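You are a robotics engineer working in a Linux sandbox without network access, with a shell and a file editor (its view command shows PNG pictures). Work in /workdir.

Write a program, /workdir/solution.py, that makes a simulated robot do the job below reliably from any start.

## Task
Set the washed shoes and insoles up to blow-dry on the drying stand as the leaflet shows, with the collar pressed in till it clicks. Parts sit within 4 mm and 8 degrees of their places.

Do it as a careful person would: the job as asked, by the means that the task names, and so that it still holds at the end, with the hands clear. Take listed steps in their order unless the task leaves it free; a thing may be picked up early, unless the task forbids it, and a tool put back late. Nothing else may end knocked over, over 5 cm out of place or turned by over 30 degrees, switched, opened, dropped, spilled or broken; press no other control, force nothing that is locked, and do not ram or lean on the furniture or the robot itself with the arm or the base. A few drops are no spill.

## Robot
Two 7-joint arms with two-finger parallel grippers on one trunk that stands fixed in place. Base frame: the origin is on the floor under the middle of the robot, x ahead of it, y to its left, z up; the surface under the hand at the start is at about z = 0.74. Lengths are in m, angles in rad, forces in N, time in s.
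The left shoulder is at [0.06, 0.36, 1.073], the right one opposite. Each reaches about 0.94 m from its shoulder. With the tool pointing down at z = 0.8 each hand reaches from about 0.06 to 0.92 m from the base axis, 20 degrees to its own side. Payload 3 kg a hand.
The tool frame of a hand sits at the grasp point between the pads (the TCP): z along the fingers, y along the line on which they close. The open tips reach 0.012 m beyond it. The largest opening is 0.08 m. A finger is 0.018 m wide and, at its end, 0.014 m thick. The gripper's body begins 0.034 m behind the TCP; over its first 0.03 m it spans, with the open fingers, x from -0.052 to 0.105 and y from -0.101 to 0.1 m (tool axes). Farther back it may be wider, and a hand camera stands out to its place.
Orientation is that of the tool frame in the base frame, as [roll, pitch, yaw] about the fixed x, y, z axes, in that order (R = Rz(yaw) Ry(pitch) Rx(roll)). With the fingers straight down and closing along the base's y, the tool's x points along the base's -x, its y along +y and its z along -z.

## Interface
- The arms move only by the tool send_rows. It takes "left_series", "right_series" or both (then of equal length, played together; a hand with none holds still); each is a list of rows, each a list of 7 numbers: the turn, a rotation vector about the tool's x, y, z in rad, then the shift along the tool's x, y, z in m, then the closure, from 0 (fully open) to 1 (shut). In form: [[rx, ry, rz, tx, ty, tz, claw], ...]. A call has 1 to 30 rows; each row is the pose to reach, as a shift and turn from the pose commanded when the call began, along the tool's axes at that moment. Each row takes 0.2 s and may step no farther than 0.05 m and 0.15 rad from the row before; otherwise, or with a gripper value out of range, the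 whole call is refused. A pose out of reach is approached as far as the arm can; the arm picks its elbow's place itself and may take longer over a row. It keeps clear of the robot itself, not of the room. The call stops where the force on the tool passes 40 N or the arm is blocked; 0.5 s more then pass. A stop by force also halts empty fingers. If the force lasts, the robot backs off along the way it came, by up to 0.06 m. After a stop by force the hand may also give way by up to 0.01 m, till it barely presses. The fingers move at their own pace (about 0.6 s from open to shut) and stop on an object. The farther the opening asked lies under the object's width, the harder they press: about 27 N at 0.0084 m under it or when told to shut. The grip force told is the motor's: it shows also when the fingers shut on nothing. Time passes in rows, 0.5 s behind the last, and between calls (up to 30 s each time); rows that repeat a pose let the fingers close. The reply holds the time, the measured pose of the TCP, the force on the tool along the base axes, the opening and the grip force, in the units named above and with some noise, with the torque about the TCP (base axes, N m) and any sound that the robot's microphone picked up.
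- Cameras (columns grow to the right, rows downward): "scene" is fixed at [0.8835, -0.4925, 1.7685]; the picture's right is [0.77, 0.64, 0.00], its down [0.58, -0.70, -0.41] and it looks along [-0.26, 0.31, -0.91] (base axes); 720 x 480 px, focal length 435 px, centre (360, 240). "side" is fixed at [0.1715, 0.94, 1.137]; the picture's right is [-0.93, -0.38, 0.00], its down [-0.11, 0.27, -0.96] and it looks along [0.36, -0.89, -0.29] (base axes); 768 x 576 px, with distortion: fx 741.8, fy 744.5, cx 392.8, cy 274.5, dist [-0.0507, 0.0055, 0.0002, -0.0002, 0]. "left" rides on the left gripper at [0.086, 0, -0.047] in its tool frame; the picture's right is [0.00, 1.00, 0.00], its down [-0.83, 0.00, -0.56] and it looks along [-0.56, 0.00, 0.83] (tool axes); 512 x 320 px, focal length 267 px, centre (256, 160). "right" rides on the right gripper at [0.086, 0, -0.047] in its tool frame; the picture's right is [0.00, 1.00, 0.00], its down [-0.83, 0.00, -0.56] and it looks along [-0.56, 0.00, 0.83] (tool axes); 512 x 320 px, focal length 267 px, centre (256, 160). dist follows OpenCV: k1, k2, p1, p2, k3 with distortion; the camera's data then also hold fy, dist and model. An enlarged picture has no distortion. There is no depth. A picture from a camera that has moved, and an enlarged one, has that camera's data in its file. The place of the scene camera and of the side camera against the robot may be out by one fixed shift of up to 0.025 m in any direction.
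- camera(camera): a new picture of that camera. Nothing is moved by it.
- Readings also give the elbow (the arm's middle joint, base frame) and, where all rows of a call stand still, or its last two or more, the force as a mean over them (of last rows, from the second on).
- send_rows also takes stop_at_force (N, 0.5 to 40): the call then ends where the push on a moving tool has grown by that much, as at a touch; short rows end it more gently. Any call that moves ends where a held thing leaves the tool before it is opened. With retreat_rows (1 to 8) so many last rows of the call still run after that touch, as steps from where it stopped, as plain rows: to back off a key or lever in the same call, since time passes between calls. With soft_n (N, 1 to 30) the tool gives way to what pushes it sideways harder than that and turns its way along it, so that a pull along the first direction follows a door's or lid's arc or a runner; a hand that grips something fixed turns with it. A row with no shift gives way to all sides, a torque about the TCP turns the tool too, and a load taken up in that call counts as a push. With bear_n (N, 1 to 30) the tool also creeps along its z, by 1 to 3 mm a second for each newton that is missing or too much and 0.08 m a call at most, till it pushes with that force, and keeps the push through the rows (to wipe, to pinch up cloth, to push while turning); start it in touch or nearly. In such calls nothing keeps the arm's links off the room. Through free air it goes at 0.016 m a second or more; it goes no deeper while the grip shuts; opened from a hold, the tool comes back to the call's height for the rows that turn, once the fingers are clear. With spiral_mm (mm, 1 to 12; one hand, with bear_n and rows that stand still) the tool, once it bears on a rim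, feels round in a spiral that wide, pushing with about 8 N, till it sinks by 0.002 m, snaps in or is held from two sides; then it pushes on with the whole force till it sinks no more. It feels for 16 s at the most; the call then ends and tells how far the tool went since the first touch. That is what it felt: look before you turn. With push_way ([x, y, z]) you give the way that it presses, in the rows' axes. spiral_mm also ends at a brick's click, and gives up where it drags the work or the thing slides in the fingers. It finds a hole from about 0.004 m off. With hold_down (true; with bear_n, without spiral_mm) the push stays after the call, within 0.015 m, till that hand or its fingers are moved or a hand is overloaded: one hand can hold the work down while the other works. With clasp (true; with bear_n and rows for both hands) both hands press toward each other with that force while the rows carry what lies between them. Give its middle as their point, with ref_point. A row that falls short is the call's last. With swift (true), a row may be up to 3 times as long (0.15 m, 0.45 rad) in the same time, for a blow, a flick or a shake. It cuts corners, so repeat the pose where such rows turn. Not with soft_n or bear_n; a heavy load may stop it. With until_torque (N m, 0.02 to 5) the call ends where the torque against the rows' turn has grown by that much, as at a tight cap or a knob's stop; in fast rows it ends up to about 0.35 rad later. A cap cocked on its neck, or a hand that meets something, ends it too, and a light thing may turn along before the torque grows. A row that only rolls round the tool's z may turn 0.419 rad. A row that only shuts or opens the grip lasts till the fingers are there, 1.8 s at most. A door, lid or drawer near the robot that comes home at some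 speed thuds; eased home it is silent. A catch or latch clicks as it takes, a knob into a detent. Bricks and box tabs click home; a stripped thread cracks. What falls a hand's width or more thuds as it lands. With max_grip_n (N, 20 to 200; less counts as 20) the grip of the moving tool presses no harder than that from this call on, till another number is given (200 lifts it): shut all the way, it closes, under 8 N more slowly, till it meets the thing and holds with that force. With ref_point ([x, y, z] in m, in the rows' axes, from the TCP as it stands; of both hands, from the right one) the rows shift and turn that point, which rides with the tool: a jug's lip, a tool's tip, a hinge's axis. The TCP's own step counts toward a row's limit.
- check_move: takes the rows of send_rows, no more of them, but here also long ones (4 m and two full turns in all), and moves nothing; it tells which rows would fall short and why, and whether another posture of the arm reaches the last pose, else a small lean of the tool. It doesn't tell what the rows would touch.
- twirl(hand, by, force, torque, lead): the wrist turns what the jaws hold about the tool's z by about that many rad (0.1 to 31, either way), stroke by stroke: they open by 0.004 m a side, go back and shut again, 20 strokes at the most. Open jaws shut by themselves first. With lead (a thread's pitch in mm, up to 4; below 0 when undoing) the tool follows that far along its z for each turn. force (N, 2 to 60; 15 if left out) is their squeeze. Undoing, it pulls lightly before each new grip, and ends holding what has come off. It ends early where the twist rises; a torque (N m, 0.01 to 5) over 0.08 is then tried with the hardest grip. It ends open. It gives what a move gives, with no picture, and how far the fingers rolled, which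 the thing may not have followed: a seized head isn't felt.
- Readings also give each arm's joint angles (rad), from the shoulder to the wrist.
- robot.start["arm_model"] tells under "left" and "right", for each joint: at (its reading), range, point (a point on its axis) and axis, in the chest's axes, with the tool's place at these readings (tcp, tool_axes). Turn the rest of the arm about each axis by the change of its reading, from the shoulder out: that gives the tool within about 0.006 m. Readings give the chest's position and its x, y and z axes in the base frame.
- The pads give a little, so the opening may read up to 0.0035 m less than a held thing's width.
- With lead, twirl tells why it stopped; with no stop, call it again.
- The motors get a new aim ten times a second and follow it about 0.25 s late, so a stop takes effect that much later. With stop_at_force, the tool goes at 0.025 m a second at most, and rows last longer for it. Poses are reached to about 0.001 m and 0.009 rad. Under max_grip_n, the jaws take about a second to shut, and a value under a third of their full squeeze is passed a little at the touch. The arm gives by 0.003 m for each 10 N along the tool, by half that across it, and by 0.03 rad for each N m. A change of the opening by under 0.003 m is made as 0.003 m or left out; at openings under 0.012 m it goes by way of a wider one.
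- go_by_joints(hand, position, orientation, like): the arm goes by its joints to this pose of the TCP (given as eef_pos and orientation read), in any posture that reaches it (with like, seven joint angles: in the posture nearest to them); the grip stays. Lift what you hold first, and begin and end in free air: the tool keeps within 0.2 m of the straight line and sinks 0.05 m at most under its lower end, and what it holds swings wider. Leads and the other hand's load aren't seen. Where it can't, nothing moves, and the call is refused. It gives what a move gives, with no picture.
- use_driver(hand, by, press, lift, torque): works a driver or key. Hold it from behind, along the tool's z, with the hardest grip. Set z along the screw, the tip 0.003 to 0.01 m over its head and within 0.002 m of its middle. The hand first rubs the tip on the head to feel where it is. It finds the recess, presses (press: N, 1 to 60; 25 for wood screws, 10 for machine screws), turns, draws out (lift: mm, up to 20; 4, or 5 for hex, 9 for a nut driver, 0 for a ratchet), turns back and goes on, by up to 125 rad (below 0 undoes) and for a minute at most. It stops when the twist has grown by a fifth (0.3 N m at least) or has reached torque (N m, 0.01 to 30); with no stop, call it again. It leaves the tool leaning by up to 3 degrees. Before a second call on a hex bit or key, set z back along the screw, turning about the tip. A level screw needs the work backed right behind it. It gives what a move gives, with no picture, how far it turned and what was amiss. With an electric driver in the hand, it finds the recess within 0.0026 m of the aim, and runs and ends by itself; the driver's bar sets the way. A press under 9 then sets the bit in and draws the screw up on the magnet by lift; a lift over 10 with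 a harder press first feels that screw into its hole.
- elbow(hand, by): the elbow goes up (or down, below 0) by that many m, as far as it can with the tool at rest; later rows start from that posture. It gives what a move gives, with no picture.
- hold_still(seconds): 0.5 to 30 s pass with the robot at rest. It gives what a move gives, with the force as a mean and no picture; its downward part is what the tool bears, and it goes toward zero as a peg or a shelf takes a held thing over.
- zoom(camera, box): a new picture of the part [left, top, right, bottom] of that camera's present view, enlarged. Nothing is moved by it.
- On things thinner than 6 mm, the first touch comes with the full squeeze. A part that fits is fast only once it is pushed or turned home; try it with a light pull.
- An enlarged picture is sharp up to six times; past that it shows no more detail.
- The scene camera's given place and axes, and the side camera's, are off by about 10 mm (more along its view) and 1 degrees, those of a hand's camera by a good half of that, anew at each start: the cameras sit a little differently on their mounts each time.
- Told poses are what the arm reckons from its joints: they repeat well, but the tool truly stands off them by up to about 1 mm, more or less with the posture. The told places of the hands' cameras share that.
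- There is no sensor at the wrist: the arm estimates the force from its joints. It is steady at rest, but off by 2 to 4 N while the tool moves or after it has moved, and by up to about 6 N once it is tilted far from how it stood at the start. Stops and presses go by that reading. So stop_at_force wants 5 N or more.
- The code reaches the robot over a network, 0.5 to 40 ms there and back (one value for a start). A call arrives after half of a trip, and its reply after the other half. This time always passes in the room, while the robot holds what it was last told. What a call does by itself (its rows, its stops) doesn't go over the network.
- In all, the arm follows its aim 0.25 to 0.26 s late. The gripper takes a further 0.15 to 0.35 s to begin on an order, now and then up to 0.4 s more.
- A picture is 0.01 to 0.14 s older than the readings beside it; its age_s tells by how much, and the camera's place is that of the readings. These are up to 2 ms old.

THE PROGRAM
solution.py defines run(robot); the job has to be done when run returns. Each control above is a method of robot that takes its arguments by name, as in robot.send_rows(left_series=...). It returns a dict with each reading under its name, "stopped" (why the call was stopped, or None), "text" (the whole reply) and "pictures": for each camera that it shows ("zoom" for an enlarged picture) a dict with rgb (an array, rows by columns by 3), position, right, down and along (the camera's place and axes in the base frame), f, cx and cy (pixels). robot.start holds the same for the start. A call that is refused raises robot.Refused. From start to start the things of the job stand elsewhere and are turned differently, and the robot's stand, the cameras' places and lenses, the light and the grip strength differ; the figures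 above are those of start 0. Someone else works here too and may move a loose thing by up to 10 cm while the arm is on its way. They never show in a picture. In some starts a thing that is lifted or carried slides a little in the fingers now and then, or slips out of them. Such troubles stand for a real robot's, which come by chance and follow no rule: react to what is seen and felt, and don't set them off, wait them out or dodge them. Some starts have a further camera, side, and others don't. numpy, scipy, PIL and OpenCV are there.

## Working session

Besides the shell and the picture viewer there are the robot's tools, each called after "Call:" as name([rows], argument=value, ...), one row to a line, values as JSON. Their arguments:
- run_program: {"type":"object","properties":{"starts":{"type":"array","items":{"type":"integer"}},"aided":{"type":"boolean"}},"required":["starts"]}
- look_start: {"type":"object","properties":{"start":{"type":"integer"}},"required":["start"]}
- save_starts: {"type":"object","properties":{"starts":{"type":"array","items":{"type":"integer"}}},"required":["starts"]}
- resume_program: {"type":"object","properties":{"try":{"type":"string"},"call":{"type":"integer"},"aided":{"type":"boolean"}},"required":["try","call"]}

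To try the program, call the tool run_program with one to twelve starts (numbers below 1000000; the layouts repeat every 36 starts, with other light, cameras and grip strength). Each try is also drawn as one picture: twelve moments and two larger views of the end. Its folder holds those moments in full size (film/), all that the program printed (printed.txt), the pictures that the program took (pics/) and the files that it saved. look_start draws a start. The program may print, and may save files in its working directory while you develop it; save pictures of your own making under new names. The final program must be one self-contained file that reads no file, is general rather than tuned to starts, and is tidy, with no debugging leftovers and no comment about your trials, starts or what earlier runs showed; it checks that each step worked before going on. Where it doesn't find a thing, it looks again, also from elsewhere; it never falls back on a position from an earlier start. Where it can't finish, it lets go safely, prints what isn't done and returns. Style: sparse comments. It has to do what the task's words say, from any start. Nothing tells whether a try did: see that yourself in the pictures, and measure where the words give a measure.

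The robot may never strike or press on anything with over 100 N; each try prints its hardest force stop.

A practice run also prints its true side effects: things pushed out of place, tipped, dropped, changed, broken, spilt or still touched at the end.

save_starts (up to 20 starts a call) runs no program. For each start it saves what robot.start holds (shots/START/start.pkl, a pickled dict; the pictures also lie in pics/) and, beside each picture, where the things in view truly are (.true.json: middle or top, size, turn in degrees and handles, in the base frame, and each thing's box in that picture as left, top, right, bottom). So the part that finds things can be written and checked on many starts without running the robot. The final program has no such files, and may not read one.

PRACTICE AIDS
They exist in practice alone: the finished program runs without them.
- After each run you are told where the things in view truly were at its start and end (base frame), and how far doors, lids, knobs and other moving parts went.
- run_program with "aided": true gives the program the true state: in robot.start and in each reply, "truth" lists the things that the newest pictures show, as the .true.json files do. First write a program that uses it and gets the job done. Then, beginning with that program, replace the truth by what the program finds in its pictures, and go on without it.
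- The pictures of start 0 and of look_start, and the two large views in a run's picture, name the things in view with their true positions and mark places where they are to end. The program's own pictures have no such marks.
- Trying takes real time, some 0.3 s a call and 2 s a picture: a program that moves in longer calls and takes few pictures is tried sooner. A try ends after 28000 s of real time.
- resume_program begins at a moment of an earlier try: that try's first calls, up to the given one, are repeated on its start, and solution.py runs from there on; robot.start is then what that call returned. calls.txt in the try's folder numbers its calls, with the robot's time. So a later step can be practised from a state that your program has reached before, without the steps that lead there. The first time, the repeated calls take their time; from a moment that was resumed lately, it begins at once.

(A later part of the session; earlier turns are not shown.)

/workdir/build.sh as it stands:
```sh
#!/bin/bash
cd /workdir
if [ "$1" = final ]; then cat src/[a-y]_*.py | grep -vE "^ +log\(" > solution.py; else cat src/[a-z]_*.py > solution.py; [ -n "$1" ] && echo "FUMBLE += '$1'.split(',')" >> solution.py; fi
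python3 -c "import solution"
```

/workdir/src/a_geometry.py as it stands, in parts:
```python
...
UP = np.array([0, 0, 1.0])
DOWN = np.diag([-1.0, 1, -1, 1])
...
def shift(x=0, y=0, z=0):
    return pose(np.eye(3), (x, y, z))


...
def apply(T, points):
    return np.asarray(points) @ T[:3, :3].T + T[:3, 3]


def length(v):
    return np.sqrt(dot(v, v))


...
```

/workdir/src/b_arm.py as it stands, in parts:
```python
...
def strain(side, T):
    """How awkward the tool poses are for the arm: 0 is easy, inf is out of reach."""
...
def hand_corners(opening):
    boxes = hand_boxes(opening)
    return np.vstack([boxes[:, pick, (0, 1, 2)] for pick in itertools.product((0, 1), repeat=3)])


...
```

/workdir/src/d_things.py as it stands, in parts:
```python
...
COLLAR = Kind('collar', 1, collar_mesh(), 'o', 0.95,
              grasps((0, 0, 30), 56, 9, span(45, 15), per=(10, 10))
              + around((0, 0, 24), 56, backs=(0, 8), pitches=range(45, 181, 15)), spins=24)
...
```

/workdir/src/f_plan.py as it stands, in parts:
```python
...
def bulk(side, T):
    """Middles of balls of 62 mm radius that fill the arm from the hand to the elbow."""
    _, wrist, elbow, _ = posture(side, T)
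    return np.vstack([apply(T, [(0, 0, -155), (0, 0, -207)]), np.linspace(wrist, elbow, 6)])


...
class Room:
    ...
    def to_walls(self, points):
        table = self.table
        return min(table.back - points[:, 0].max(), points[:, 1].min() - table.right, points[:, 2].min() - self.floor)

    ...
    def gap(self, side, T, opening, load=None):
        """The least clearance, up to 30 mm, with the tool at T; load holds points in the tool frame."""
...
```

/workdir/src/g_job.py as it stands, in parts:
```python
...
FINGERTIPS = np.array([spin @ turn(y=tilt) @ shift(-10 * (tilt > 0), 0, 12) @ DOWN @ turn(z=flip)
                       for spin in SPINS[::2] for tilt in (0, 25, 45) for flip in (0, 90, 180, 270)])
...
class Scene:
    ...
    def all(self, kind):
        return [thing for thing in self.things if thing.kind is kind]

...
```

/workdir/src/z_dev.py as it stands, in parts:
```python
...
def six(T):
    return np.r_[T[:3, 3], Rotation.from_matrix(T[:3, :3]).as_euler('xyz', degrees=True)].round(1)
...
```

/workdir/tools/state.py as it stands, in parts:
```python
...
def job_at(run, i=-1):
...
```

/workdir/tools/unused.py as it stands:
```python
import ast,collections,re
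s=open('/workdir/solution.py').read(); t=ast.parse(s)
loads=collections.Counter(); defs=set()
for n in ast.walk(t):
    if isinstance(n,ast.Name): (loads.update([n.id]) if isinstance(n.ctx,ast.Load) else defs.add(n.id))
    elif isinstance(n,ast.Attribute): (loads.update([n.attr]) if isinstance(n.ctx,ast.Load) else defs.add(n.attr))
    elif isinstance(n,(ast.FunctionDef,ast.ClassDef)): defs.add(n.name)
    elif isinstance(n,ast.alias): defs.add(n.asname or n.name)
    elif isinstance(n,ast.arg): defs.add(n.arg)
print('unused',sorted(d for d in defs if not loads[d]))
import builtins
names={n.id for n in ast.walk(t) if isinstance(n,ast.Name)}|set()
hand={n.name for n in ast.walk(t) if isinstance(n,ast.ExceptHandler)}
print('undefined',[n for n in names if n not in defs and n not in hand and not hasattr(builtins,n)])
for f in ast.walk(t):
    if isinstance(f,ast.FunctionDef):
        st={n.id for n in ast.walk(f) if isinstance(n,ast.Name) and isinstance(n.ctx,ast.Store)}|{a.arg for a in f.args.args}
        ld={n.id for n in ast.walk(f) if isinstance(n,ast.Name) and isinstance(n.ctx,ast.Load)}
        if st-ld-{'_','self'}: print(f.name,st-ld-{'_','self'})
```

```bash
cd /workdir; for s in 152 146 150 153; do echo == $s; grep -E "DRAG|ASIDE|dragged|MISHAP|40 N|plan .* (inf|[5-9][0-9]\.)" runs/062_start$s/log.txt | cut -c1-150 | uniq -f2 | head -40; done
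```

```text
== 152
[114 168s] MISHAP the shoe is not where it was
[174 259s] MISHAP FUMBLED shoe
[399 556s] MISHAP FUMBLED joiner
[540 760s] MISHAP FUMBLED spout
[695 989s] MISHAP the cartridge slipped out of the fingers
[827 1166s] MISHAP FUMBLED collar
[881 1231s] plan collar inf 0 []
[881 1231s] MISHAP there is no way to bring the collar to its place
[930 1296s] plan collar inf 0 []
[930 1296s] MISHAP there is no way to bring the collar to its place
[979 1360s] plan collar inf 0 []
[979 1360s] MISHAP there is no way to bring the collar to its place
[1029 1425s] plan collar inf 0 []
[1029 1425s] MISHAP there is no way to bring the collar to its place
[1079 1494s] plan collar inf 0 []
[1079 1494s] MISHAP there is no way to bring the collar to its place
[1129 1562s] plan collar inf 0 []
[1129 1562s] MISHAP there is no way to bring the collar to its place
[1178 1628s] plan collar inf 0 []
[1178 1628s] MISHAP there is no way to bring the collar to its place
[1226 1691s] plan collar inf 0 []
[1226 1691s] MISHAP there is no way to bring the collar to its place
[1276 1756s] plan collar inf 0 []
[1276 1756s] MISHAP there is no way to bring the collar to its place
[1326 1820s] plan collar inf 0 []
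[1326 1820s] MISHAP there is no way to bring the collar to its place
[1376 1884s] plan collar inf 0 []
[1376 1884s] MISHAP there is no way to bring the collar to its place
[1426 1950s] plan collar inf 0 []
[1426 1950s] MISHAP there is no way to bring the collar to its place
[1475 2016s] plan collar inf 0 []
[1475 2016s] MISHAP there is no way to bring the collar to its place
[1525 2080s] plan collar inf 0 []
[1525 2080s] MISHAP there is no way to bring the collar to its place
[1573 2144s] plan collar inf 0 []
[1573 2144s] MISHAP there is no way to bring the collar to its place
[1623 2211s] plan collar inf 0 []
[1623 2211s] MISHAP there is no way to bring the collar to its place
== 146
[76 123s] MISHAP FUMBLED shoe
[237 354s] MISHAP the insole slipped out of the fingers
[265 399s] plan insole inf 0 []
[265 399s] ASIDE joiner left [542.  38.  31.] [ 420.  -135.     0.    -0.     0.   -99.2]
[294 435s] MISHAP there is no way to bring the insole to its place
[321 478s] plan insole inf 0 []
[321 478s] DRAG left [595.  26.  10.] [-90.   0.   0.] True [596.1  24.1  31.2   0.    0.  -30. ]
[325 504s]   dragged [-89.7  -0.5   0.4] [ 0.8  0.2 -2.2] 0.0
[326 506s] MISHAP there is no way to bring the insole to its place
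[354 550s] plan insole inf 0 []
[358 562s] DRAG right [592.  26.   9.] [-45.  78.   0.] True [593.9  24.   30.2   0.    0.   30. ]
[362 576s]   dragged [-44.9  77.9  -0.2] [-0.8 -2.2 -0.9] 0.0
[363 577s] MISHAP there is no way to bring the insole to its place
[394 623s] plan insole inf 0 []
[397 633s] DRAG left [591.  26.   2.] [-78. -45.   0.] True [588.4  24.5  22.9   0.    0.   30. ]
[402 649s]   dragged [-78.  -44.6   2. ] [1.4 0.7 5.4] 0.0
[403 650s] MISHAP there is no way to bring the insole to its place
[436 700s] plan insole 56.2 1 Handover
[449 718s]   rows {'stop_at_force': 6} F [0.8 0.8 0.2] gap 0.0588 STOP stopped in row 2 (left hand): the force on the tool passed its limit at 40 N (t
[554 863s] MISHAP FUMBLED joiner
[692 1054s] MISHAP FUMBLED spout
[862 1290s] MISHAP FUMBLED cartridge
[906 1358s] MISHAP the cartridge slipped out of the fingers
[987 1467s] MISHAP FUMBLED collar
[1072 1586s] MISHAP FUMBLED dryer
== 150
[117 153s] MISHAP FUMBLED shoe
[347 448s] MISHAP FUMBLED joiner
[431 564s] plan joiner inf 0 []
[431 564s] ASIDE joiner left [579. -96.  15.] [450.8   3.6  14.5 -89.8  -3.1  96.6]
[492 642s] MISHAP there is no way to bring the joiner to its place
[617 797s] MISHAP FUMBLED spout
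[832 1077s] MISHAP FUMBLED cartridge
[936 1210s] MISHAP FUMBLED collar
[1032 1322s] plan dryer 52.2 3 Stop
[1085 1406s] MISHAP the dryer slipped out of the fingers
[1197 1578s] MISHAP FUMBLED dryer
[1301 1732s] MISHAP the dryer slipped out of the fingers
[1346 1807s] plan collar inf 0 []
[1346 1807s] ASIDE collar right [751.  -1.  71.] [ 491.8   -1.9   22.5  -27.3  -62.9 -143.9]
[1373 1869s] MISHAP the collar slipped out of the fingers
[1437 1967s] plan collar inf 0 []
[1437 1967s] ASIDE collar right [ 715. -114.   27.] [535.    0.3  27.9  89.6 -83.5  89.6]
[1468 2021s] MISHAP there is no way to bring the collar to its place
[1524 2102s] plan collar 56.6 1 Handover
[1577 2198s] MISHAP the hand met something on its way to the collar
[1579 2204s]   rows {} F [0.1 1.8 3.1] gap 0.0482 STOP stopped in row 10 (left hand): the force on the tool passed its limit at 40 N (the readings are
[1586 2220s] MISHAP the collar had to be set down
== 153
[115 186s] MISHAP FUMBLED shoe
[359 505s] MISHAP FUMBLED joiner
[509 718s] MISHAP FUMBLED spout
[580 825s] plan spout 90.2 2 Handover
[624 899s] plan spout inf 0 []
[626 903s]   rows {'stop_at_force': 7} F [ 0.5  0.5 -0.2] gap 0.0208 STOP stopped in row 7 (right hand): the force on the tool passed its limit at 40 
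[628 906s] MISHAP the spout had to be set down
[735 1063s] MISHAP FUMBLED cartridge
[823 1185s] MISHAP FUMBLED collar
[982 1418s] MISHAP FUMBLED dryer
```

```bash
cd /workdir; ./build.sh; cat > tmp/t4.py <<'E'
from tools.state import *
job=job_at('062_start152'); print(vars(job.table))
t=job.all(COLLAR)[0]; print(six(t.T), t.middle, t.T[:3,2])
room=job.room(t); whole=job.room()
cloud=apply(t.T,t.mesh.cloud); top = cloud[(cloud[:, 2] - 0.4 * length((cloud - t.middle)[:, :2])).argmax()]
poses=shift(*top+7*UP)@FINGERTIPS
for T in poses:
    s=strain('right',T)
    if np.isfinite(s):
        b=bulk('right',T)
        g=(whole.to_walls(apply(T,hand_corners(0))), whole.to_walls(b[2:])-62, b[-1,1]-job.table.right-125, whole.gap('right',T,0))
        if g[0]>0: print(six(T@DOWN),round(float(s),1),np.round(g,1))
E
./py tmp/t4.py
```

```text
{'front': np.float64(215.0), 'back': np.float64(1045.0), 'right': np.float64(-580.0), 'left': np.float64(700.0)}
[ 706.7 -567.9   30.3   92.6   49.2  -89. ] [ 686.67 -567.58   29.72] [-1.    0.02 -0.03]
```

```bash
cd /workdir; ./build.sh final; python3 tools/unused.py; awk 'length>120' solution.py | head; wc -l solution.py; grep -nE "log\(|truth|FUMBLE|open\(['\"]|start ?[0-9]" solution.py | head; sed -n 1,225p solution.py
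```

```text
unused ['_', 'run']
undefined []
2253 solution.py
863:    logs = np.log(np.vstack([view.rgb[::4, ::4].reshape(-1, 3) for view in views]) + 4.0)
870:        r, g, b = (np.log(cv2.GaussianBlur(view.rgb.astype(np.float32), (0, 0), 0.8) + 4)
923:        light = 2 * np.log(sample(view.smooth, rings).mean(2))
"""Sets the washed shoes and insoles up to blow-dry on the drying stand.

Lengths are in mm and heights count from the table top. Poses are 4 x 4 matrices.
"""
import contextlib
import copy
import functools
import itertools
import re

import cv2
import numpy as np
from scipy.interpolate import CubicSpline
from scipy.spatial import ConvexHull, cKDTree
from scipy.spatial.distance import cdist
from scipy.spatial.transform import Rotation

TABLE = np.array([0, 0, 740.0])
UP = np.array([0, 0, 1.0])
DOWN = np.diag([-1.0, 1, -1, 1])


class Mishap(Exception):
    """A step did not go as planned; it may name a thing whose place is in doubt."""

    def __init__(self, text, thing=None):
        super().__init__(text)
        self.thing = thing


class Slip(Mishap):
    """A thing has left the fingers."""


class Jam(Mishap):
    """A held thing has run into something, which may have moved."""


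class Stuck(Exception):
    """The job cannot go on."""


# ---------------------------------------------------------------- poses

def pose(rotation, position):
    T = np.eye(4)
    T[:3, :3], T[:3, 3] = rotation, position
    return T


def shift(x=0, y=0, z=0):
    return pose(np.eye(3), (x, y, z))


def turn(x=0, y=0, z=0):
    return pose(Rotation.from_euler('xyz', (x, y, z), degrees=True).as_matrix(), 0)


def twist(six):
    return pose(Rotation.from_rotvec(six[3:]).as_matrix(), six[:3])


def untwist(T):
    return np.r_[T[:3, 3], Rotation.from_matrix(T[:3, :3]).as_rotvec()]


inv = np.linalg.inv


def apply(T, points):
    return np.asarray(points) @ T[:3, :3].T + T[:3, 3]


def length(v):
    return np.sqrt(dot(v, v))


def dot(a, b):
    return np.einsum('...i,...i', a, b)


def unit(v):
    return v / (length(v)[..., None] + 1e-12)


def wrap(angle):
    return (angle + np.pi) % (2 * np.pi) - np.pi


def heading_of(T):
    return np.degrees(np.arctan2(T[1, 0], T[0, 0]))


def apart(A, B):
    """Distance (mm) and angle (degrees) between two poses."""
    six = untwist(inv(A) @ B)
    return length(six[:3]), np.degrees(length(six[3:]))


def between(A, B, mm, degrees):
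    """Poses from A (left out) straight to B, in steps no larger than those given."""
    six = untwist(inv(A) @ B)
    steps = max(1, int(np.ceil(max(np.divide(apart(A, B), (mm, degrees))))))
    return [A @ twist(six * (k + 1) / steps) for k in range(steps)]


# ---------------------------------------------------------------- shapes

class Mesh:
    """Quads lofted through rings of points; each quad has a colour letter."""

    def __init__(self, *lofts, crease=0.5):
        vertices, quads, colours, edges = [], [], [], []
        for rings, letters in lofts:
            rings = np.asarray(rings, float)
            m, n = rings.shape[:2]
            v = sum(map(len, vertices)) + np.arange(m * n).reshape(m, n)
            w = np.roll(v, -1, 1)
            q = sum(map(len, quads)) + np.arange((m - 1) * n).reshape(m - 1, n)
            beside = np.vstack([q[0], q, q[-1]])
            vertices.append(rings.reshape(-1, 3))
            quads.append(np.stack([v[:-1], w[:-1], w[1:], v[1:]], -1).reshape(-1, 4))
            colours.append(np.broadcast_to(np.array(list(letters))[:, None], q.shape).ravel())
            edges.append(np.stack([v, w, beside[:-1], beside[1:]], -1).reshape(-1, 4))
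            edges.append(np.stack([v[:-1], v[1:], np.roll(q, 1, 1), q], -1).reshape(-1, 4))
        self.vertices, quads, edges = np.vstack(vertices), np.vstack(quads), np.vstack(edges)
        self.colours = np.concatenate(colours)
        corners = self.vertices[quads]
        across = np.cross(corners[:, 2] - corners[:, 0], corners[:, 3] - corners[:, 1])
        self.middles, self.normals = corners.mean(1), unit(across)
        self.edges = edges[length(self.vertices[edges[:, 0]] - self.vertices[edges[:, 1]]) > 1e-3]
        a, b = self.edges[:, 2:].T
        self.sharp = (a == b) | (self.colours[a] != self.colours[b])
        self.sharp |= dot(self.normals[a], self.normals[b]) < crease
        triangles = np.vstack([corners[:, :3], corners[:, [0, 2, 3]]])
        areas = length(np.cross(triangles[:, 1] - triangles[:, 0], triangles[:, 2] - triangles[:, 0])) / 2
        self.triangles = triangles[areas > 1e-4]
        self.area = areas.sum()
        low, high = self.vertices.min(0), self.vertices.max(0)
        self.centre, self.radius = (low + high) / 2, length(high - low) / 2
        hull = ConvexHull(self.vertices)
        self.hull, self.sides = self.vertices[hull.vertices], hull.equations[:, :3]
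        a, b, c = self.vertices[hull.simplices.T]
        self.side_shares = length(np.cross(b - a, c - a)) / length(np.cross(b - a, c - a)).sum()

        random = np.random.default_rng(0)
        pick = random.choice(len(areas), int(self.area / 5), p=areas / self.area)
        self.spots = np.einsum('ni,nij->nj', random.dirichlet([1, 1, 1], len(pick)), triangles[pick])
        self.spot_quads = pick % len(quads)
        ends = self.vertices[self.edges[self.sharp, :2]]
        rims = [np.linspace(a, b, int(length(b - a) / 3) + 2) for a, b in ends]
        points = np.vstack([*rims, self.spots])
        self.cloud = points[np.unique(points // 3.5, axis=0, return_index=True)[1]]

    def lowest(self, poses):
        return (poses[..., 2, :3] @ self.hull.T).min(-1) + poses[..., 2, 3]

    def marks(self, cue):
        """Spots on the outside, with their normals and colour letters; the cue colour gets more than its share."""
        pick = np.arange(480)
        pick[::7] = np.resize(np.flatnonzero(self.colours[self.spot_quads] == cue)[::-1], len(pick[::7]))
        spots, quads = self.spots[pick], self.spot_quads[pick]
        bare = [not self.hides(spot + 200 * normal, [spot - 1.1 * normal])[0]
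                for spot, normal in zip(spots, self.normals[quads])]
        return spots[bare].astype(np.float32), self.normals[quads[bare]].astype(np.float32), self.colours[quads[bare]]

    def hides(self, eye, points):
        """Which of the points lie behind this mesh as seen from the eye."""
        P = self.triangles - eye
        A = np.cross(P[:, [1, 2, 0]], P[:, [2, 0, 1]])
        volume = dot(A[:, 0], P[:, 0])
        facing = volume < -1e-5
        A = (A[facing] / volume[facing, None, None]).astype(np.float32)
        rays = (points - eye).astype(np.float32)
        a, b, c = (A[:, k] @ rays.T for k in range(3))
        return ((np.minimum(np.minimum(a, b), c) > 0) & (a + b + c > 1 + 1.2 / length(rays))).any(0)


def lathe(profile, letters, x=0, y=0, sides=24):
    a = np.arange(sides) * 2 * np.pi / sides
    ring = np.c_[np.cos(a), np.sin(a), 0 * a] * 2 / (1 + np.cos(np.pi / sides))
    return [r * ring + (x, y, z) for r, z in profile], letters


def prism(outline, heights, letters):
    outline = np.asarray(outline, float)
    middle = 0 * outline + outline.mean(0)
    rings = [(middle, heights[0]), *[(outline, z) for z in heights], (middle, heights[-1])]
    return [np.c_[ring, np.full(len(ring), z)] for ring, z in rings], letters


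def block(x, y, half_x, half_y, heights, letters):
    return prism(np.array([[-1, -1], [1, -1], [1, 1], [-1, 1]]) * (half_x, half_y) + (x, y), heights, letters)


def moved(loft, T):
    return apply(T, loft[0]), loft[1]


def mirrored(half, count=32):
    """A smooth closed curve through the points of its half at y >= 0."""
    half = np.array(half, float)
    ring = np.vstack([half, half[-2::-1] * (1, -1, 1)])
    return CubicSpline(np.linspace(0, 1, len(ring)), ring, bc_type='periodic')(np.arange(count) / count)


def slot(y, floor, clips, posts, letter):
    walls = [block(x, y + side * 5, 12, 1.65, (floor, floor + 20.2), letter) for x in clips for side in (-1, 1)]
    return walls + [block(x, y, 1.6, 6, (floor, floor + 30), letter) for x in posts]


def stand_mesh():
    a = np.arange(9) * np.pi / 8
    widths = (0, 19.1, 28, 28.8, 30.7, 36.3, 32.2, 18.6, 0)
    sole = mirrored(np.c_[0 * a, widths, 0 * a], 48)
    sole[:, 0] = 93.75 * np.cos(np.arange(48) * np.pi / 24)
    corners = np.array([(168, -70, 0), (168, 70, 0), (48, 70, 0), (48, -70, 0), (168, -70, 0)])
    box = np.roll(np.vstack([np.linspace(a, b, 6, endpoint=False) for a, b in zip(corners, corners[1:])]), -3, 0)
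    well = lathe([(23, 42), (23, 18.1), (0, 18.1)], '', 132)[0]
    parts = [block(0, 0, 170, 115, (0, 12), 'w'), ([box + z * UP for z in (12, 18, 42)] + well, 'kttkk'),
             block(-164, 0, 1.5, 80.5, (12, 33), 'w')]
    parts += [block(-55.4, y, 84.9, 1.7, (12, 17), 'w') for y in (-88, 0, 88)]
    for side in (-1, 1):
        parts.append(lathe([(10.25, 42.05), (0, 42.05)], 'k', 68, side * 44))
        parts.append(([k * sole + (-62.25, side * 44.3, 12.3) for k in (1, 0)], 'f'))
```

```bash
cd /workdir; cat src/c_vision.py src/e_find.py | grep -vE "^ +log\("
```

```text
# ---------------------------------------------------------------- seeing

FINGER = Mesh(([[(x * wide, y, z) for x, y in ((-1, near), (1, near), (1, far), (-1, far))]
                for z, wide, near, far in ((-34, 11, 1, 28), (-22, 11, 1, 26), (-7, 10, -0.6, 16), (13, 10, -0.6, 15),
                                           (13, 0, 7, 7))], 'k'))
SLIDING = np.array([30, 30, 0, 0, 0, 0.5])
LOOSE = np.array([10, 10, 10, 0.2, 0.2, 0.2])
NARROWING = (6, 4, 2.5, 1.5, 1, 1)


def first(pair):
    return pair[0]


def sample(image, pixels):
    return cv2.remap(image, (pixels - 0.5).astype(np.float32), None, cv2.INTER_LINEAR, borderMode=cv2.BORDER_REPLICATE)


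class View:
    def __init__(self, arm, picture):
        self.arm, self.rgb = arm, picture['rgb']
        self.tool, self.colours = arm.T, None
        self.f, self.centre = picture['f'], np.array([picture['cx'], picture['cy']])
        self.size = np.array(self.rgb.shape[1::-1])
        self.smooth = cv2.GaussianBlur(np.sqrt(self.rgb.astype(np.float32) + 6), (0, 0), 0.8)
        self.hands = [(FINGER, arm.T @ turn(z=z) @ shift(y=arm.gap / 2)) for z in (0, 180)]
        self.hands.append((hand_mesh(round(arm.partner.gap)), arm.partner.T))

    @property
    def T(self):
        return self.tool @ self.arm.mount @ CAMERA

    def project(self, points):
        """Pixels of the points, and whether each is in the picture."""
        local = apply(inv(self.T), points)
        pixels = local[..., :2] / np.maximum(local[..., 2:], 1) * self.f + self.centre
        return pixels, (local[..., 2] > 20) & (pixels > 2).all(-1) & (pixels < self.size - 2).all(-1)

    def sees(self, points, things):
        """Which points are in the picture and hidden neither by the things nor by the hands."""
        seen = self.project(points)[1]
        eye = self.T[:3, 3]
        for mesh, T in self.hands + [(thing.mesh, thing.T) for thing in things]:
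            near = seen & (length(np.cross(unit(points - eye), apply(T, mesh.centre) - eye)) < mesh.radius)
            if near.any():
                back = inv(T)
                seen[near] = ~mesh.hides(apply(back, eye), apply(back, points[near]))
        return seen

    def outline(self, thing, others):
        """Visible points on the thing's edges, and the directions across these edges in the picture."""
        mesh = thing.mesh
        facing = dot(apply(inv(thing.T), self.T[:3, 3]) - mesh.middles, mesh.normals) > 0
        a, b = facing[mesh.edges[:, 2:].T]
        ends = apply(thing.T, mesh.vertices)[mesh.edges[(a != b) | (a & mesh.sharp), :2]]
        ends = ends[(apply(inv(self.T), ends)[..., 2] > 10).all(1)]
        if not len(ends):
            return np.zeros((0, 3)), np.zeros((0, 2))
        along = np.diff(self.project(ends)[0], axis=1)[:, 0]
        sizes = length(along) + 1e-6
        total = np.cumsum(sizes)
        marks = np.arange(0, total[-1], max(3, total[-1] / 1200))
        k = np.searchsorted(total, marks)
        points = ends[k, 1] + (ends[k, 0] - ends[k, 1]) * ((total[k] - marks) / sizes[k])[:, None]
        seen = self.sees(points, [thing, *others])
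        return points[seen], unit(along[k[seen], ::-1] * (1, -1))

    def edge_offsets(self, pixels, across, reach):
        """How far the nearest edge lies across each pixel, and how distinct it is (0 to 1)."""
        steps = np.arange(-np.ceil(reach) - 2, np.ceil(reach) + 2.1, 0.5)
        profile = sample(self.smooth, pixels[:, None] + across[:, None] * steps[:, None])
        slope = length(profile[:, 2:] - profile[:, :-2])
        before, here, after, steps = slope[:, :-2], slope[:, 1:-1], slope[:, 2:], steps[2:-2]
        merit = np.sqrt(here) * (here >= after) * (here > before) * np.exp(-0.5 * (steps / (0.6 * reach)) ** 2)
        best = np.arange(len(pixels)), merit.argmax(1)
        before, here, after = before[best], here[best], after[best]
        offsets = steps[best[1]] + 0.5 * np.clip(0.5 * (before - after) / (before - 2 * here + after - 1e-6), -1, 1)
        return offsets, np.minimum(here / 0.8, 1) * (merit[best] > 0) * (here > 0.2)

    def edge_terms(self, thing, others, reach, frame):
        """Least-squares terms that pull the model onto the edges within reach (mm), and the counts of hits and tries.

        The unknowns are the thing's twist in the frame and the turn of the camera about the fingers.
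        """
        points, across = self.outline(thing, others)
        if len(points) < 8:
            return np.zeros((9, 10)), np.zeros(2)
        local = apply(inv(self.T), points)
        scale = self.f / np.median(local[:, 2])
        width = max(reach * scale, 2)
        offsets, weights = self.edge_offsets(self.project(points)[0], across, width)
        hits = ((abs(offsets) < max(1.2, 0.8 * scale)) * np.minimum(2 * weights, 1)).sum()
        gain = np.c_[across, -dot(across, local[:, :2]) / local[:, 2]] * self.f / local[:, 2:]
        gain = gain @ self.T[:3, :3].T
        rows = np.hstack([gain @ frame[:3, :3], np.cross(points - frame[:3, 3], gain) @ frame[:3, :3],
                          np.cross(gain, points - self.tool[:3, 3]) @ self.tool[:3, :3]])
        weights = weights / (1 + (offsets / (0.4 * width)) ** 2) / (0.25 + (0.3 * scale) ** 2)
        weights *= min(0.3, 60 / len(points))
        return rows.T * weights @ np.c_[rows, offsets], np.array([hits, len(points)])


def fit(thing, views, others, reaches, spread, frame=None):
    """Moves the thing's model onto the edges in the views and returns the share of its outline that is found.

    spread tells how far it may shift and turn along the axes of frame; reaches are the search widths in mm.
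    """
    lying = frame is None and thing.mesh.lowest(thing.T) < 3
    frame = thing.level if frame is None else frame
    stiffness, total = (np.array(spread) + 1e-6) ** -2.0, np.zeros(6)
    for reach in reaches:
        terms, (hits, tries) = map(sum, zip(*[view.edge_terms(thing, others, reach, frame) for view in views]))
        if lying:
            foot = min(apply(thing.T, thing.mesh.hull), key=lambda point: point[2])
            row = np.r_[UP, np.cross(foot - frame[:3, 3], UP) @ frame[:3, :3], 0, 0, 0, -foot[2]]
            terms += 25 * np.outer(row[:9], row)
        step = np.linalg.solve(terms[:6, :6] + np.diag(stiffness), terms[:6, 9] - stiffness * total)
        total += step
        thing.T = frame @ twist(step) @ inv(frame) @ thing.T
    return hits / max(tries, 20)


def best_fit(thing, views, others, starts, spread, frame=None, enough=1):
    """Fits from each start in turn till one does well enough, keeps the best pose and returns its share.

    Poses are compared by the length of outline that bears them out, so that none wins by hiding a part.
    """
    fits = []
    for thing.T in starts:
        share = fit(thing, views, others, NARROWING, spread, frame)
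        shown = sum(len(view.outline(thing, others)[0]) for view in views)
        fits.append(((share - 0.45 - 0.025 * bool(fits)) * shown ** 0.7, share, thing.T))
        if share > enough:
            break
    _, share, thing.T = max(fits, key=first)
    return share


def locate_fingers(arm, views):
    """Shifts the camera on its mount until the dark pads of the open hand lie where the views show them."""
    view = next(view for view in views if view.arm is arm)
    light = np.mean([view.smooth.sum(2) for view in views if view.arm is arm], 0)
    rim = np.vstack([np.linspace((9, 49.4, 7.6), (9.1, 49.4, -3.4), 8), np.linspace((9, 43, 9.4), (9, 48, 9.4), 8)])
    outward = np.repeat([(0, 1, 0), (0, 0, 1.4)], 8, 0)
    rim, outward = (np.vstack([half, half * (1, -1, 1)]) for half in (rim, outward))
    for step, count in ((1.4, 15), (0.4, 6), (0.1, 6)):
        shifts = np.array(list(itertools.product(np.arange(-count, count + 1) * step, repeat=3)))
        contrast = 0
        for side in (1, -1):
            points = apply(view.tool, rim + side * max(step, 0.35) * outward - shifts[:, None])
            pixels = view.project(points)[0]
            contrast += side * sample(light, pixels).sum(1)
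        arm.mount = shift(*shifts[contrast.argmax()]) @ arm.mount


def calibrate(arms, things, views, reaches):
    """Corrects the turn of the hands' cameras about the fingers together with the poses of the things."""
    stiffness = (np.concatenate([t.spread for t in things] + [[0.015] * 3] * len(arms)) + 1e-6) ** -2.0
    total = np.zeros(len(stiffness))
    for reach in reaches:
        normal, pull = np.diag(stiffness), -stiffness * total
        for (k, thing), view in itertools.product(enumerate(things), views):
            terms = view.edge_terms(thing, [t for t in things if t is not thing], reach, thing.level)[0]
            unknowns = np.r_[6 * k + np.arange(6), 6 * len(things) + 3 * arms.index(view.arm) + np.arange(3)]
            normal[np.ix_(unknowns, unknowns)] += terms[:, :9] * thing.kind.trust
            pull[unknowns] += terms[:, 9] * thing.kind.trust
        steps = np.linalg.solve(normal, pull)
        total += steps
        for thing, step in zip(things, steps[:6 * len(things)].reshape(-1, 6)):
            thing.T = thing.level @ twist(step) @ inv(thing.level) @ thing.T
        for arm, step in zip(arms, steps[6 * len(things):].reshape(-1, 3)):
            arm.mount = twist(np.r_[0, 0, 0, step]) @ arm.mount


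# ---------------------------------------------------------------- finding things

# Per colour letter: log red/green, log blue/green and log brightness against the grey table, then their spreads.
PALETTE = {'w': (0, 0, 0, 0.025, 0.025, 0.45), 'c': (0.045, -0.05, 0.2, 0.02, 0.025, 0.4),
           'k': (-0.02, 0.01, -1.1, 0.06, 0.05, 0.45), 'n': (-0.08, 0.1, -1, 0.04, 0.04, 0.4),
           'f': (-0.05, 0.07, -0.3, 0.025, 0.025, 0.3), 't': (-0.19, 0.04, -0.3, 0.05, 0.025, 0.5),
           'b': (-0.22, 0.2, -0.35, 0.05, 0.04, 0.5), 'g': (-0.42, -0.19, -0.7, 0.15, 0.06, 0.4),
           'l': (-0.31, -0.95, -0.45, 0.09, 0.35, 0.5), 'y': (0.28, -1.1, -0.5, 0.06, 0.3, 0.4),
           'o': (0.77, -0.75, -0.75, 0.22, 0.28, 0.6), 'd': (0.24, -0.33, -0.35, 0.05, 0.1, 0.5),
           'p': (0.19, 0.03, 0.15, 0.045, 0.04, 0.5)}
LETTERS = {letter: k for k, letter in enumerate(PALETTE)} | {'m': 0, 'h': 11}
RANDOM = np.random.default_rng(1)


def white_of(views):
    logs = np.log(np.vstack([view.rgb[::4, ::4].reshape(-1, 3) for view in views]) + 4.0)
    return np.median(logs - logs.mean(1, keepdims=True), 0) + np.median(logs)


def colours_of(view):
    """For each colour letter, how much each pixel belongs to it; grey counts for more where it shows edges."""
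    if view.colours is None:
        r, g, b = (np.log(cv2.GaussianBlur(view.rgb.astype(np.float32), (0, 0), 0.8) + 4)
                   - view.arm.white.astype(np.float32)).transpose(2, 0, 1)
        features = r - g, b - g, (r + g + b) / 3
        odds = np.array([(1 + sum(((f - m) / s) ** 2 for f, m, s in zip(features, row, row[3:])) / 12) ** -7.5
                         / np.prod(row[3:]) ** 0.5 for row in PALETTE.values()], np.float32)
        odds /= odds.sum(0) + 1e-3
        slope = np.hypot(*np.gradient(view.smooth.mean(2)))
        busy = np.clip(cv2.GaussianBlur(np.minimum(slope, 0.25), (0, 0), view.f / 120) * 10 - 0.55, 0, 1)
        odds[LETTERS['n']] += odds[2] * np.clip(-2 * features[2] - 2, 0, 0.9)
        grey, square = odds[:3].sum(0), np.ones((int(view.f / 14),) * 2)
        odds[:3] = ((grey - odds[2] * (1 - busy)) * (0.4 + 0.6 * busy),
                    cv2.morphologyEx(np.minimum(1.3 * odds[1] + 0.4 * odds[0], 1) * busy, cv2.MORPH_CLOSE, square),
                    np.maximum(odds[2], grey * np.clip(2 * cv2.morphologyEx(features[2], cv2.MORPH_BLACKHAT, square)
                                                       - 0.3, 0, 1)))
        view.colours = (odds * 255).astype(np.uint8)
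    return view.colours


def cover(view, mesh, T):
    """The pixels that the mesh covers, with a small margin."""
    mask = np.zeros(view.rgb.shape[:2], np.uint8)
    corners = apply(T, mesh.triangles)
    pixels = view.project(corners[(apply(inv(view.T), corners)[..., 2] > 10).all(1)])[0]
    for triangle in pixels[(pixels.max(1) > 0).all(1) & (pixels.min(1) < view.size).all(1)]:
        cv2.fillConvexPoly(mask, triangle.astype(np.int32), 1)
    return cv2.dilate(mask, np.ones((5, 5))) > 0


def table_edges(views):
    """Where the grey top ends at the front and on the left, or None where the views don't tell."""
    def edge(steps, points):
        grey, seen = 0, 0
        for view in views:
            pixels, inside = view.project(points)
            inside &= (pixels[..., 1] < 225) | (abs(pixels[..., 0] - view.centre[0]) < 60)
            grey += (inside * (sample(view.smooth, pixels)[..., 2] ** 2 > 0.5 * np.exp(view.arm.white[2]))
                     * (sample(colours_of(view)[0], pixels) > 70)).sum(1)
            seen += inside.sum(1)
        ends = np.flatnonzero((seen > 10) & (grey < 0.35 * seen))
        return steps[ends[0]] if len(ends) else None

    xs, ys = np.arange(400, 100, -5.0), np.arange(540, 850, 5.0)
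    return (edge(xs, np.array([[(x, y, 0) for y in range(100, 560, 8)] for x in xs])),
            edge(ys, np.array([[(x, y, 0) for x in range(400, 1000, 8)] for y in ys])))


def tell_ends(thing, views, others):
    """Turns a joiner's model end for end if the views show the dark disc at its other end."""
    def darkness(view, T):
        top = apply(T, (0, 0, 62.3))
        way = view.T[:3, 3] - top
        scale = view.f / length(way)
        rings = view.project(top)[0] + scale * np.multiply.outer((1.5, 9, 12, 18, 24), SPINS[:, :2, 0])
        light = 2 * np.log(sample(view.smooth, rings).mean(2))
        weight = max(dot(unit(way), T[:3, 2]) - 0.35, 0) * min(scale, 1) * view.sees(top[None], others)[0]
        return weight * (np.percentile(light[1:], 75) - np.median(light[0]) - 0.5)

    over = thing.T @ shift(z=62) @ turn(x=180)
    if thing.kind is JOINER and sum(darkness(view, over) - darkness(view, thing.T) for view in views) > 0.06:
        thing.T = over


class Clues:
    """The colours in some views, as far as the things already known don't account for them."""

    def __init__(self, views, known, table):
        self.views, self.known, self.table = views, [], table
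        self.maps = [np.pad(colours_of(view) / np.float32(127.5) - 1, ((0, 0), (1, 1), (1, 1))) for view in views]
        for view, maps in zip(views, self.maps):
            maps[LETTERS['d'], maps[LETTERS['n']] > -0.3] = 0
            for mesh, T in view.hands:
                maps[:, 1:-1, 1:-1][:, cover(view, mesh, T)] = 0
        for thing in known:
            self.add(thing)

    def add(self, thing):
        self.known.append(thing)
        letters = PALETTE if thing.kind is LEAFLET else {'w', 'c', *thing.mesh.colours}
        own = [LETTERS[letter] for letter in letters]
        for view, maps in zip(self.views, self.maps):
            mask = cover(view, thing.mesh, thing.T)
            values = np.maximum(maps[:, rows + 1, columns + 1], 0)
            values[LETTERS['n']] *= 'k' not in letters or values[LETTERS['k']] == 0
            values[own] = 0
            maps[:, rows + 1, columns + 1] = values
            fringe = np.pad(cv2.dilate(mask.astype(np.uint8), np.ones((9, 9))), 1) > 0
            maps[0, fringe] = np.minimum(maps[0, fringe], 0)

    def agreement(self, kind, poses, unseen=0.15, count=None):
        """How well the colours agree with each pose, from -1 to 1; unseen is the weight of spots that don't show."""
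        spots, normals, letters = (part[:count] for part in kind.marks)
        total, weight = 0, 0.1 * len(spots)
        for view, maps in zip(self.views, self.maps):
            local = (inv(view.T) @ poses).astype(np.float32)
            points = local[:, :3, :3] @ spots.T + local[:, :3, 3:]
            depth = np.maximum(points[:, 2], 40)
            facing = np.maximum(-np.einsum('nik,nik->nk', local[:, :3, :3] @ normals.T, points), 0) * 350 / depth ** 2
            u, v = (np.clip(points[:, k] * view.f / depth + view.centre[k] + 1, 0, view.size[k] + 1).astype(int)
                    for k in (0, 1))
            values = maps[[LETTERS[letter] for letter in letters], v, u] * (points[:, 2] > 40)
            total += (values * np.minimum(facing, 2)).sum(1)
            weight += (np.where(values == 0, unseen, 1) * np.minimum(facing, 2)).sum(1)
        return total / weight

    def guesses(self, kind, cue, turns):
        """Poses on the table that each put a spot of the cue colour on a pixel of that colour."""
        rays = []
        for view, maps in zip(self.views, self.maps):
            pixels = np.argwhere(maps[LETTERS[cue]] > 0.4)[:, ::-1] - 0.5
            ways = np.c_[(pixels - view.centre) / view.f, np.ones(len(pixels))] @ view.T[:3, :3].T
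            ways = -ways[ways[:, 2] < -0.3] / ways[ways[:, 2] < -0.3, 2:]
            rays.append(np.c_[view.T[:3, 3] + ways * view.T[2, 3], -ways])
        rays = np.vstack(rays)
        rays = rays[self.table.holds(rays[:, :3] + 25 * rays[:, 3:]) & (rays[:, 0] > self.table.front + 10)]
        if not len(rays):
            return turns[:0]
        rays = RANDOM.choice(rays, len(turns))
        spots, _, letters = kind.marks
        spots, share = spots[letters == cue], RANDOM.random((len(turns), 1))
        spots = share * RANDOM.choice(spots, len(turns)) + (1 - share) * spots.mean(0)
        spots = np.einsum('nij,nj->ni', turns[:, :3, :3], spots)
        poses = turns.copy()
        poses[:, :3, 3] = rays[:, :3] + rays[:, 3:] * (spots[:, 2:] + turns[:, 2:3, 3]) - spots
        return poses

    def climb(self, kind, poses, free):
        """Improves the most promising poses at random; returns the best ones with their agreement."""
        scores = np.concatenate([self.agreement(kind, poses[k:k + 1000], 0.6, 150) for k in range(0, len(poses), 1000)])
        centre = shift(*kind.mesh.centre)
        freedom = np.array([1, 1, 0.6 * free, free, free, float(kind is not LEAFLET)])
        freedom *= np.repeat([kind.mesh.radius, 1.3], 3)
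        for keep, size in ((70, 0.2), (50, 0.15), (40, 0.1), (30, 0.07), (20, 0.05), (14, 0.03), (14, 0.02)):
            for _ in range(1 + 2 * free):
                best = np.argsort(-scores)
                cells = np.c_[poses[best, :2, 3] / 2 / size / freedom[0], poses[best, :3, 2] / 0.5,
                              poses[best, :3, 0] / 0.5 * (not kind.round)].round()
                best = best[np.sort(np.unique(cells, axis=0, return_index=True)[1])[:keep]]
                steps = RANDOM.normal(size=(len(best), 12, 6)) * size * freedom
                steps[:, 0] = 0
                trials = np.repeat(poses[best, None] @ centre, 12, 1).reshape(-1, 4, 4)
                trials[:, :3, :3] = Rotation.from_rotvec(steps.reshape(-1, 6)[:, 3:]).as_matrix() @ trials[:, :3, :3]
                trials[:, :3, 3] += steps.reshape(-1, 6)[:, :3]
                trials = trials @ inv(centre)
                trials[:, 2, 3] += free * np.maximum(-kind.mesh.lowest(trials), 0)
                results = self.agreement(kind, trials, 0.6, 6000 // keep + 80).reshape(-1, 12)
                poses, scores = trials[results.argmax(1) + 12 * np.arange(len(best))], results.max(1)
        return poses[np.argsort(-scores)], -np.sort(-scores)

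    def best_views(self, thing):
        def worth(view):
            return view.project(apply(thing.T, thing.kind.marks[0]))[1].mean() / length(view.T[:3, 3] - thing.middle)
        return sorted(self.views, key=worth)[-4:]

    def choose(self, kind, poses, free=False):
        """The thing, at one of the poses or near it, that fits best by colour and edges, and how well it does."""
        choice, tried = (-1, None), []
        if len(poses):
            poses, scores = self.climb(kind, poses, free)
            for T in poses[scores > 0.4 * scores[0]]:
                if len(tried) < 6 and all(kind.differ(T, other) for other in tried):
                    tried.append(T)
                    choice = max(choice, self.refine(Thing(kind, T), free), key=first)
        for changes in (kind.reversals, kind.alike) if choice[1] else ():
            choice = max([choice, *(self.refine(Thing(kind, choice[1].T @ T), free) for T in changes)], key=first)
        return choice

    def refine(self, thing, free=False):
        views = self.best_views(thing)
        for reaches in ((9, 6, 4, 3), (4, 2.5, 2, 1.5)):
            found = fit(thing, views, self.known, reaches, LOOSE if free else thing.spread)
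        tell_ends(thing, views, self.known)
        if any(other.kind is thing.kind and length(other.middle - thing.middle) < 20 for other in self.known):
            return -1, thing
        if not self.table.holds(thing.middle, 10):
            return -1, thing
        return found + self.agreement(thing.kind, thing.T[None])[0], thing

    def search(self, kind, fallen=False):
        """Looks for a thing that rests as it usually does or, if fallen, in any way at all."""
        if fallen:
            turns = np.tile(np.eye(4), (12000, 1, 1))
            downs = RANDOM.choice(kind.mesh.sides, len(turns), p=kind.mesh.side_shares)
            downs = unit(downs + RANDOM.choice([0, 0.1, 0.6], (len(turns), 1)) * RANDOM.normal(size=downs.shape))
            across = unit(np.cross(downs, RANDOM.normal(size=downs.shape)))
            turns[:, :3, :3] = np.stack([across, np.cross(across, downs), -downs], 1)
            turns[:, 2, 3] = RANDOM.choice([0, 0, 0, 12, 42], len(turns)) - kind.mesh.lowest(turns)
        else:
            yaws = [-90] if kind is LEAFLET else range(0, 360, 5)
            turns = RANDOM.choice([turn(z=yaw) @ rest for yaw in yaws for rest in kind.rests], 2500)
        cue = 'w' if fallen and kind is JOINER else kind.cue
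        return self.choose(kind, self.guesses(kind, cue, turns), fallen)

    def racked(self, rack, slots):
        """The insoles that stand in these slots of the rack, each with how well it fits."""
        def attempt(ends):
            pair = [Thing(INSOLE, rack.T @ shift(0, y, 10) @ turn(z=end)) for y, end in zip(slots, ends)]
            for reaches in ((6, 4, 3), (3, 2, 1.5)):
                found = [fit(thing, self.best_views(thing), self.known + [t for t in pair if t is not thing], reaches,
                             (4, 0.5, 0, 0.1, 0, 0.02)) for thing in pair]
            return [(share + self.agreement(INSOLE, thing.T[None])[0], thing) for share, thing in zip(found, pair)]

        return max(map(attempt, itertools.product((0, 180), repeat=len(slots))), key=lambda a: sum(c[0] for c in a))
```

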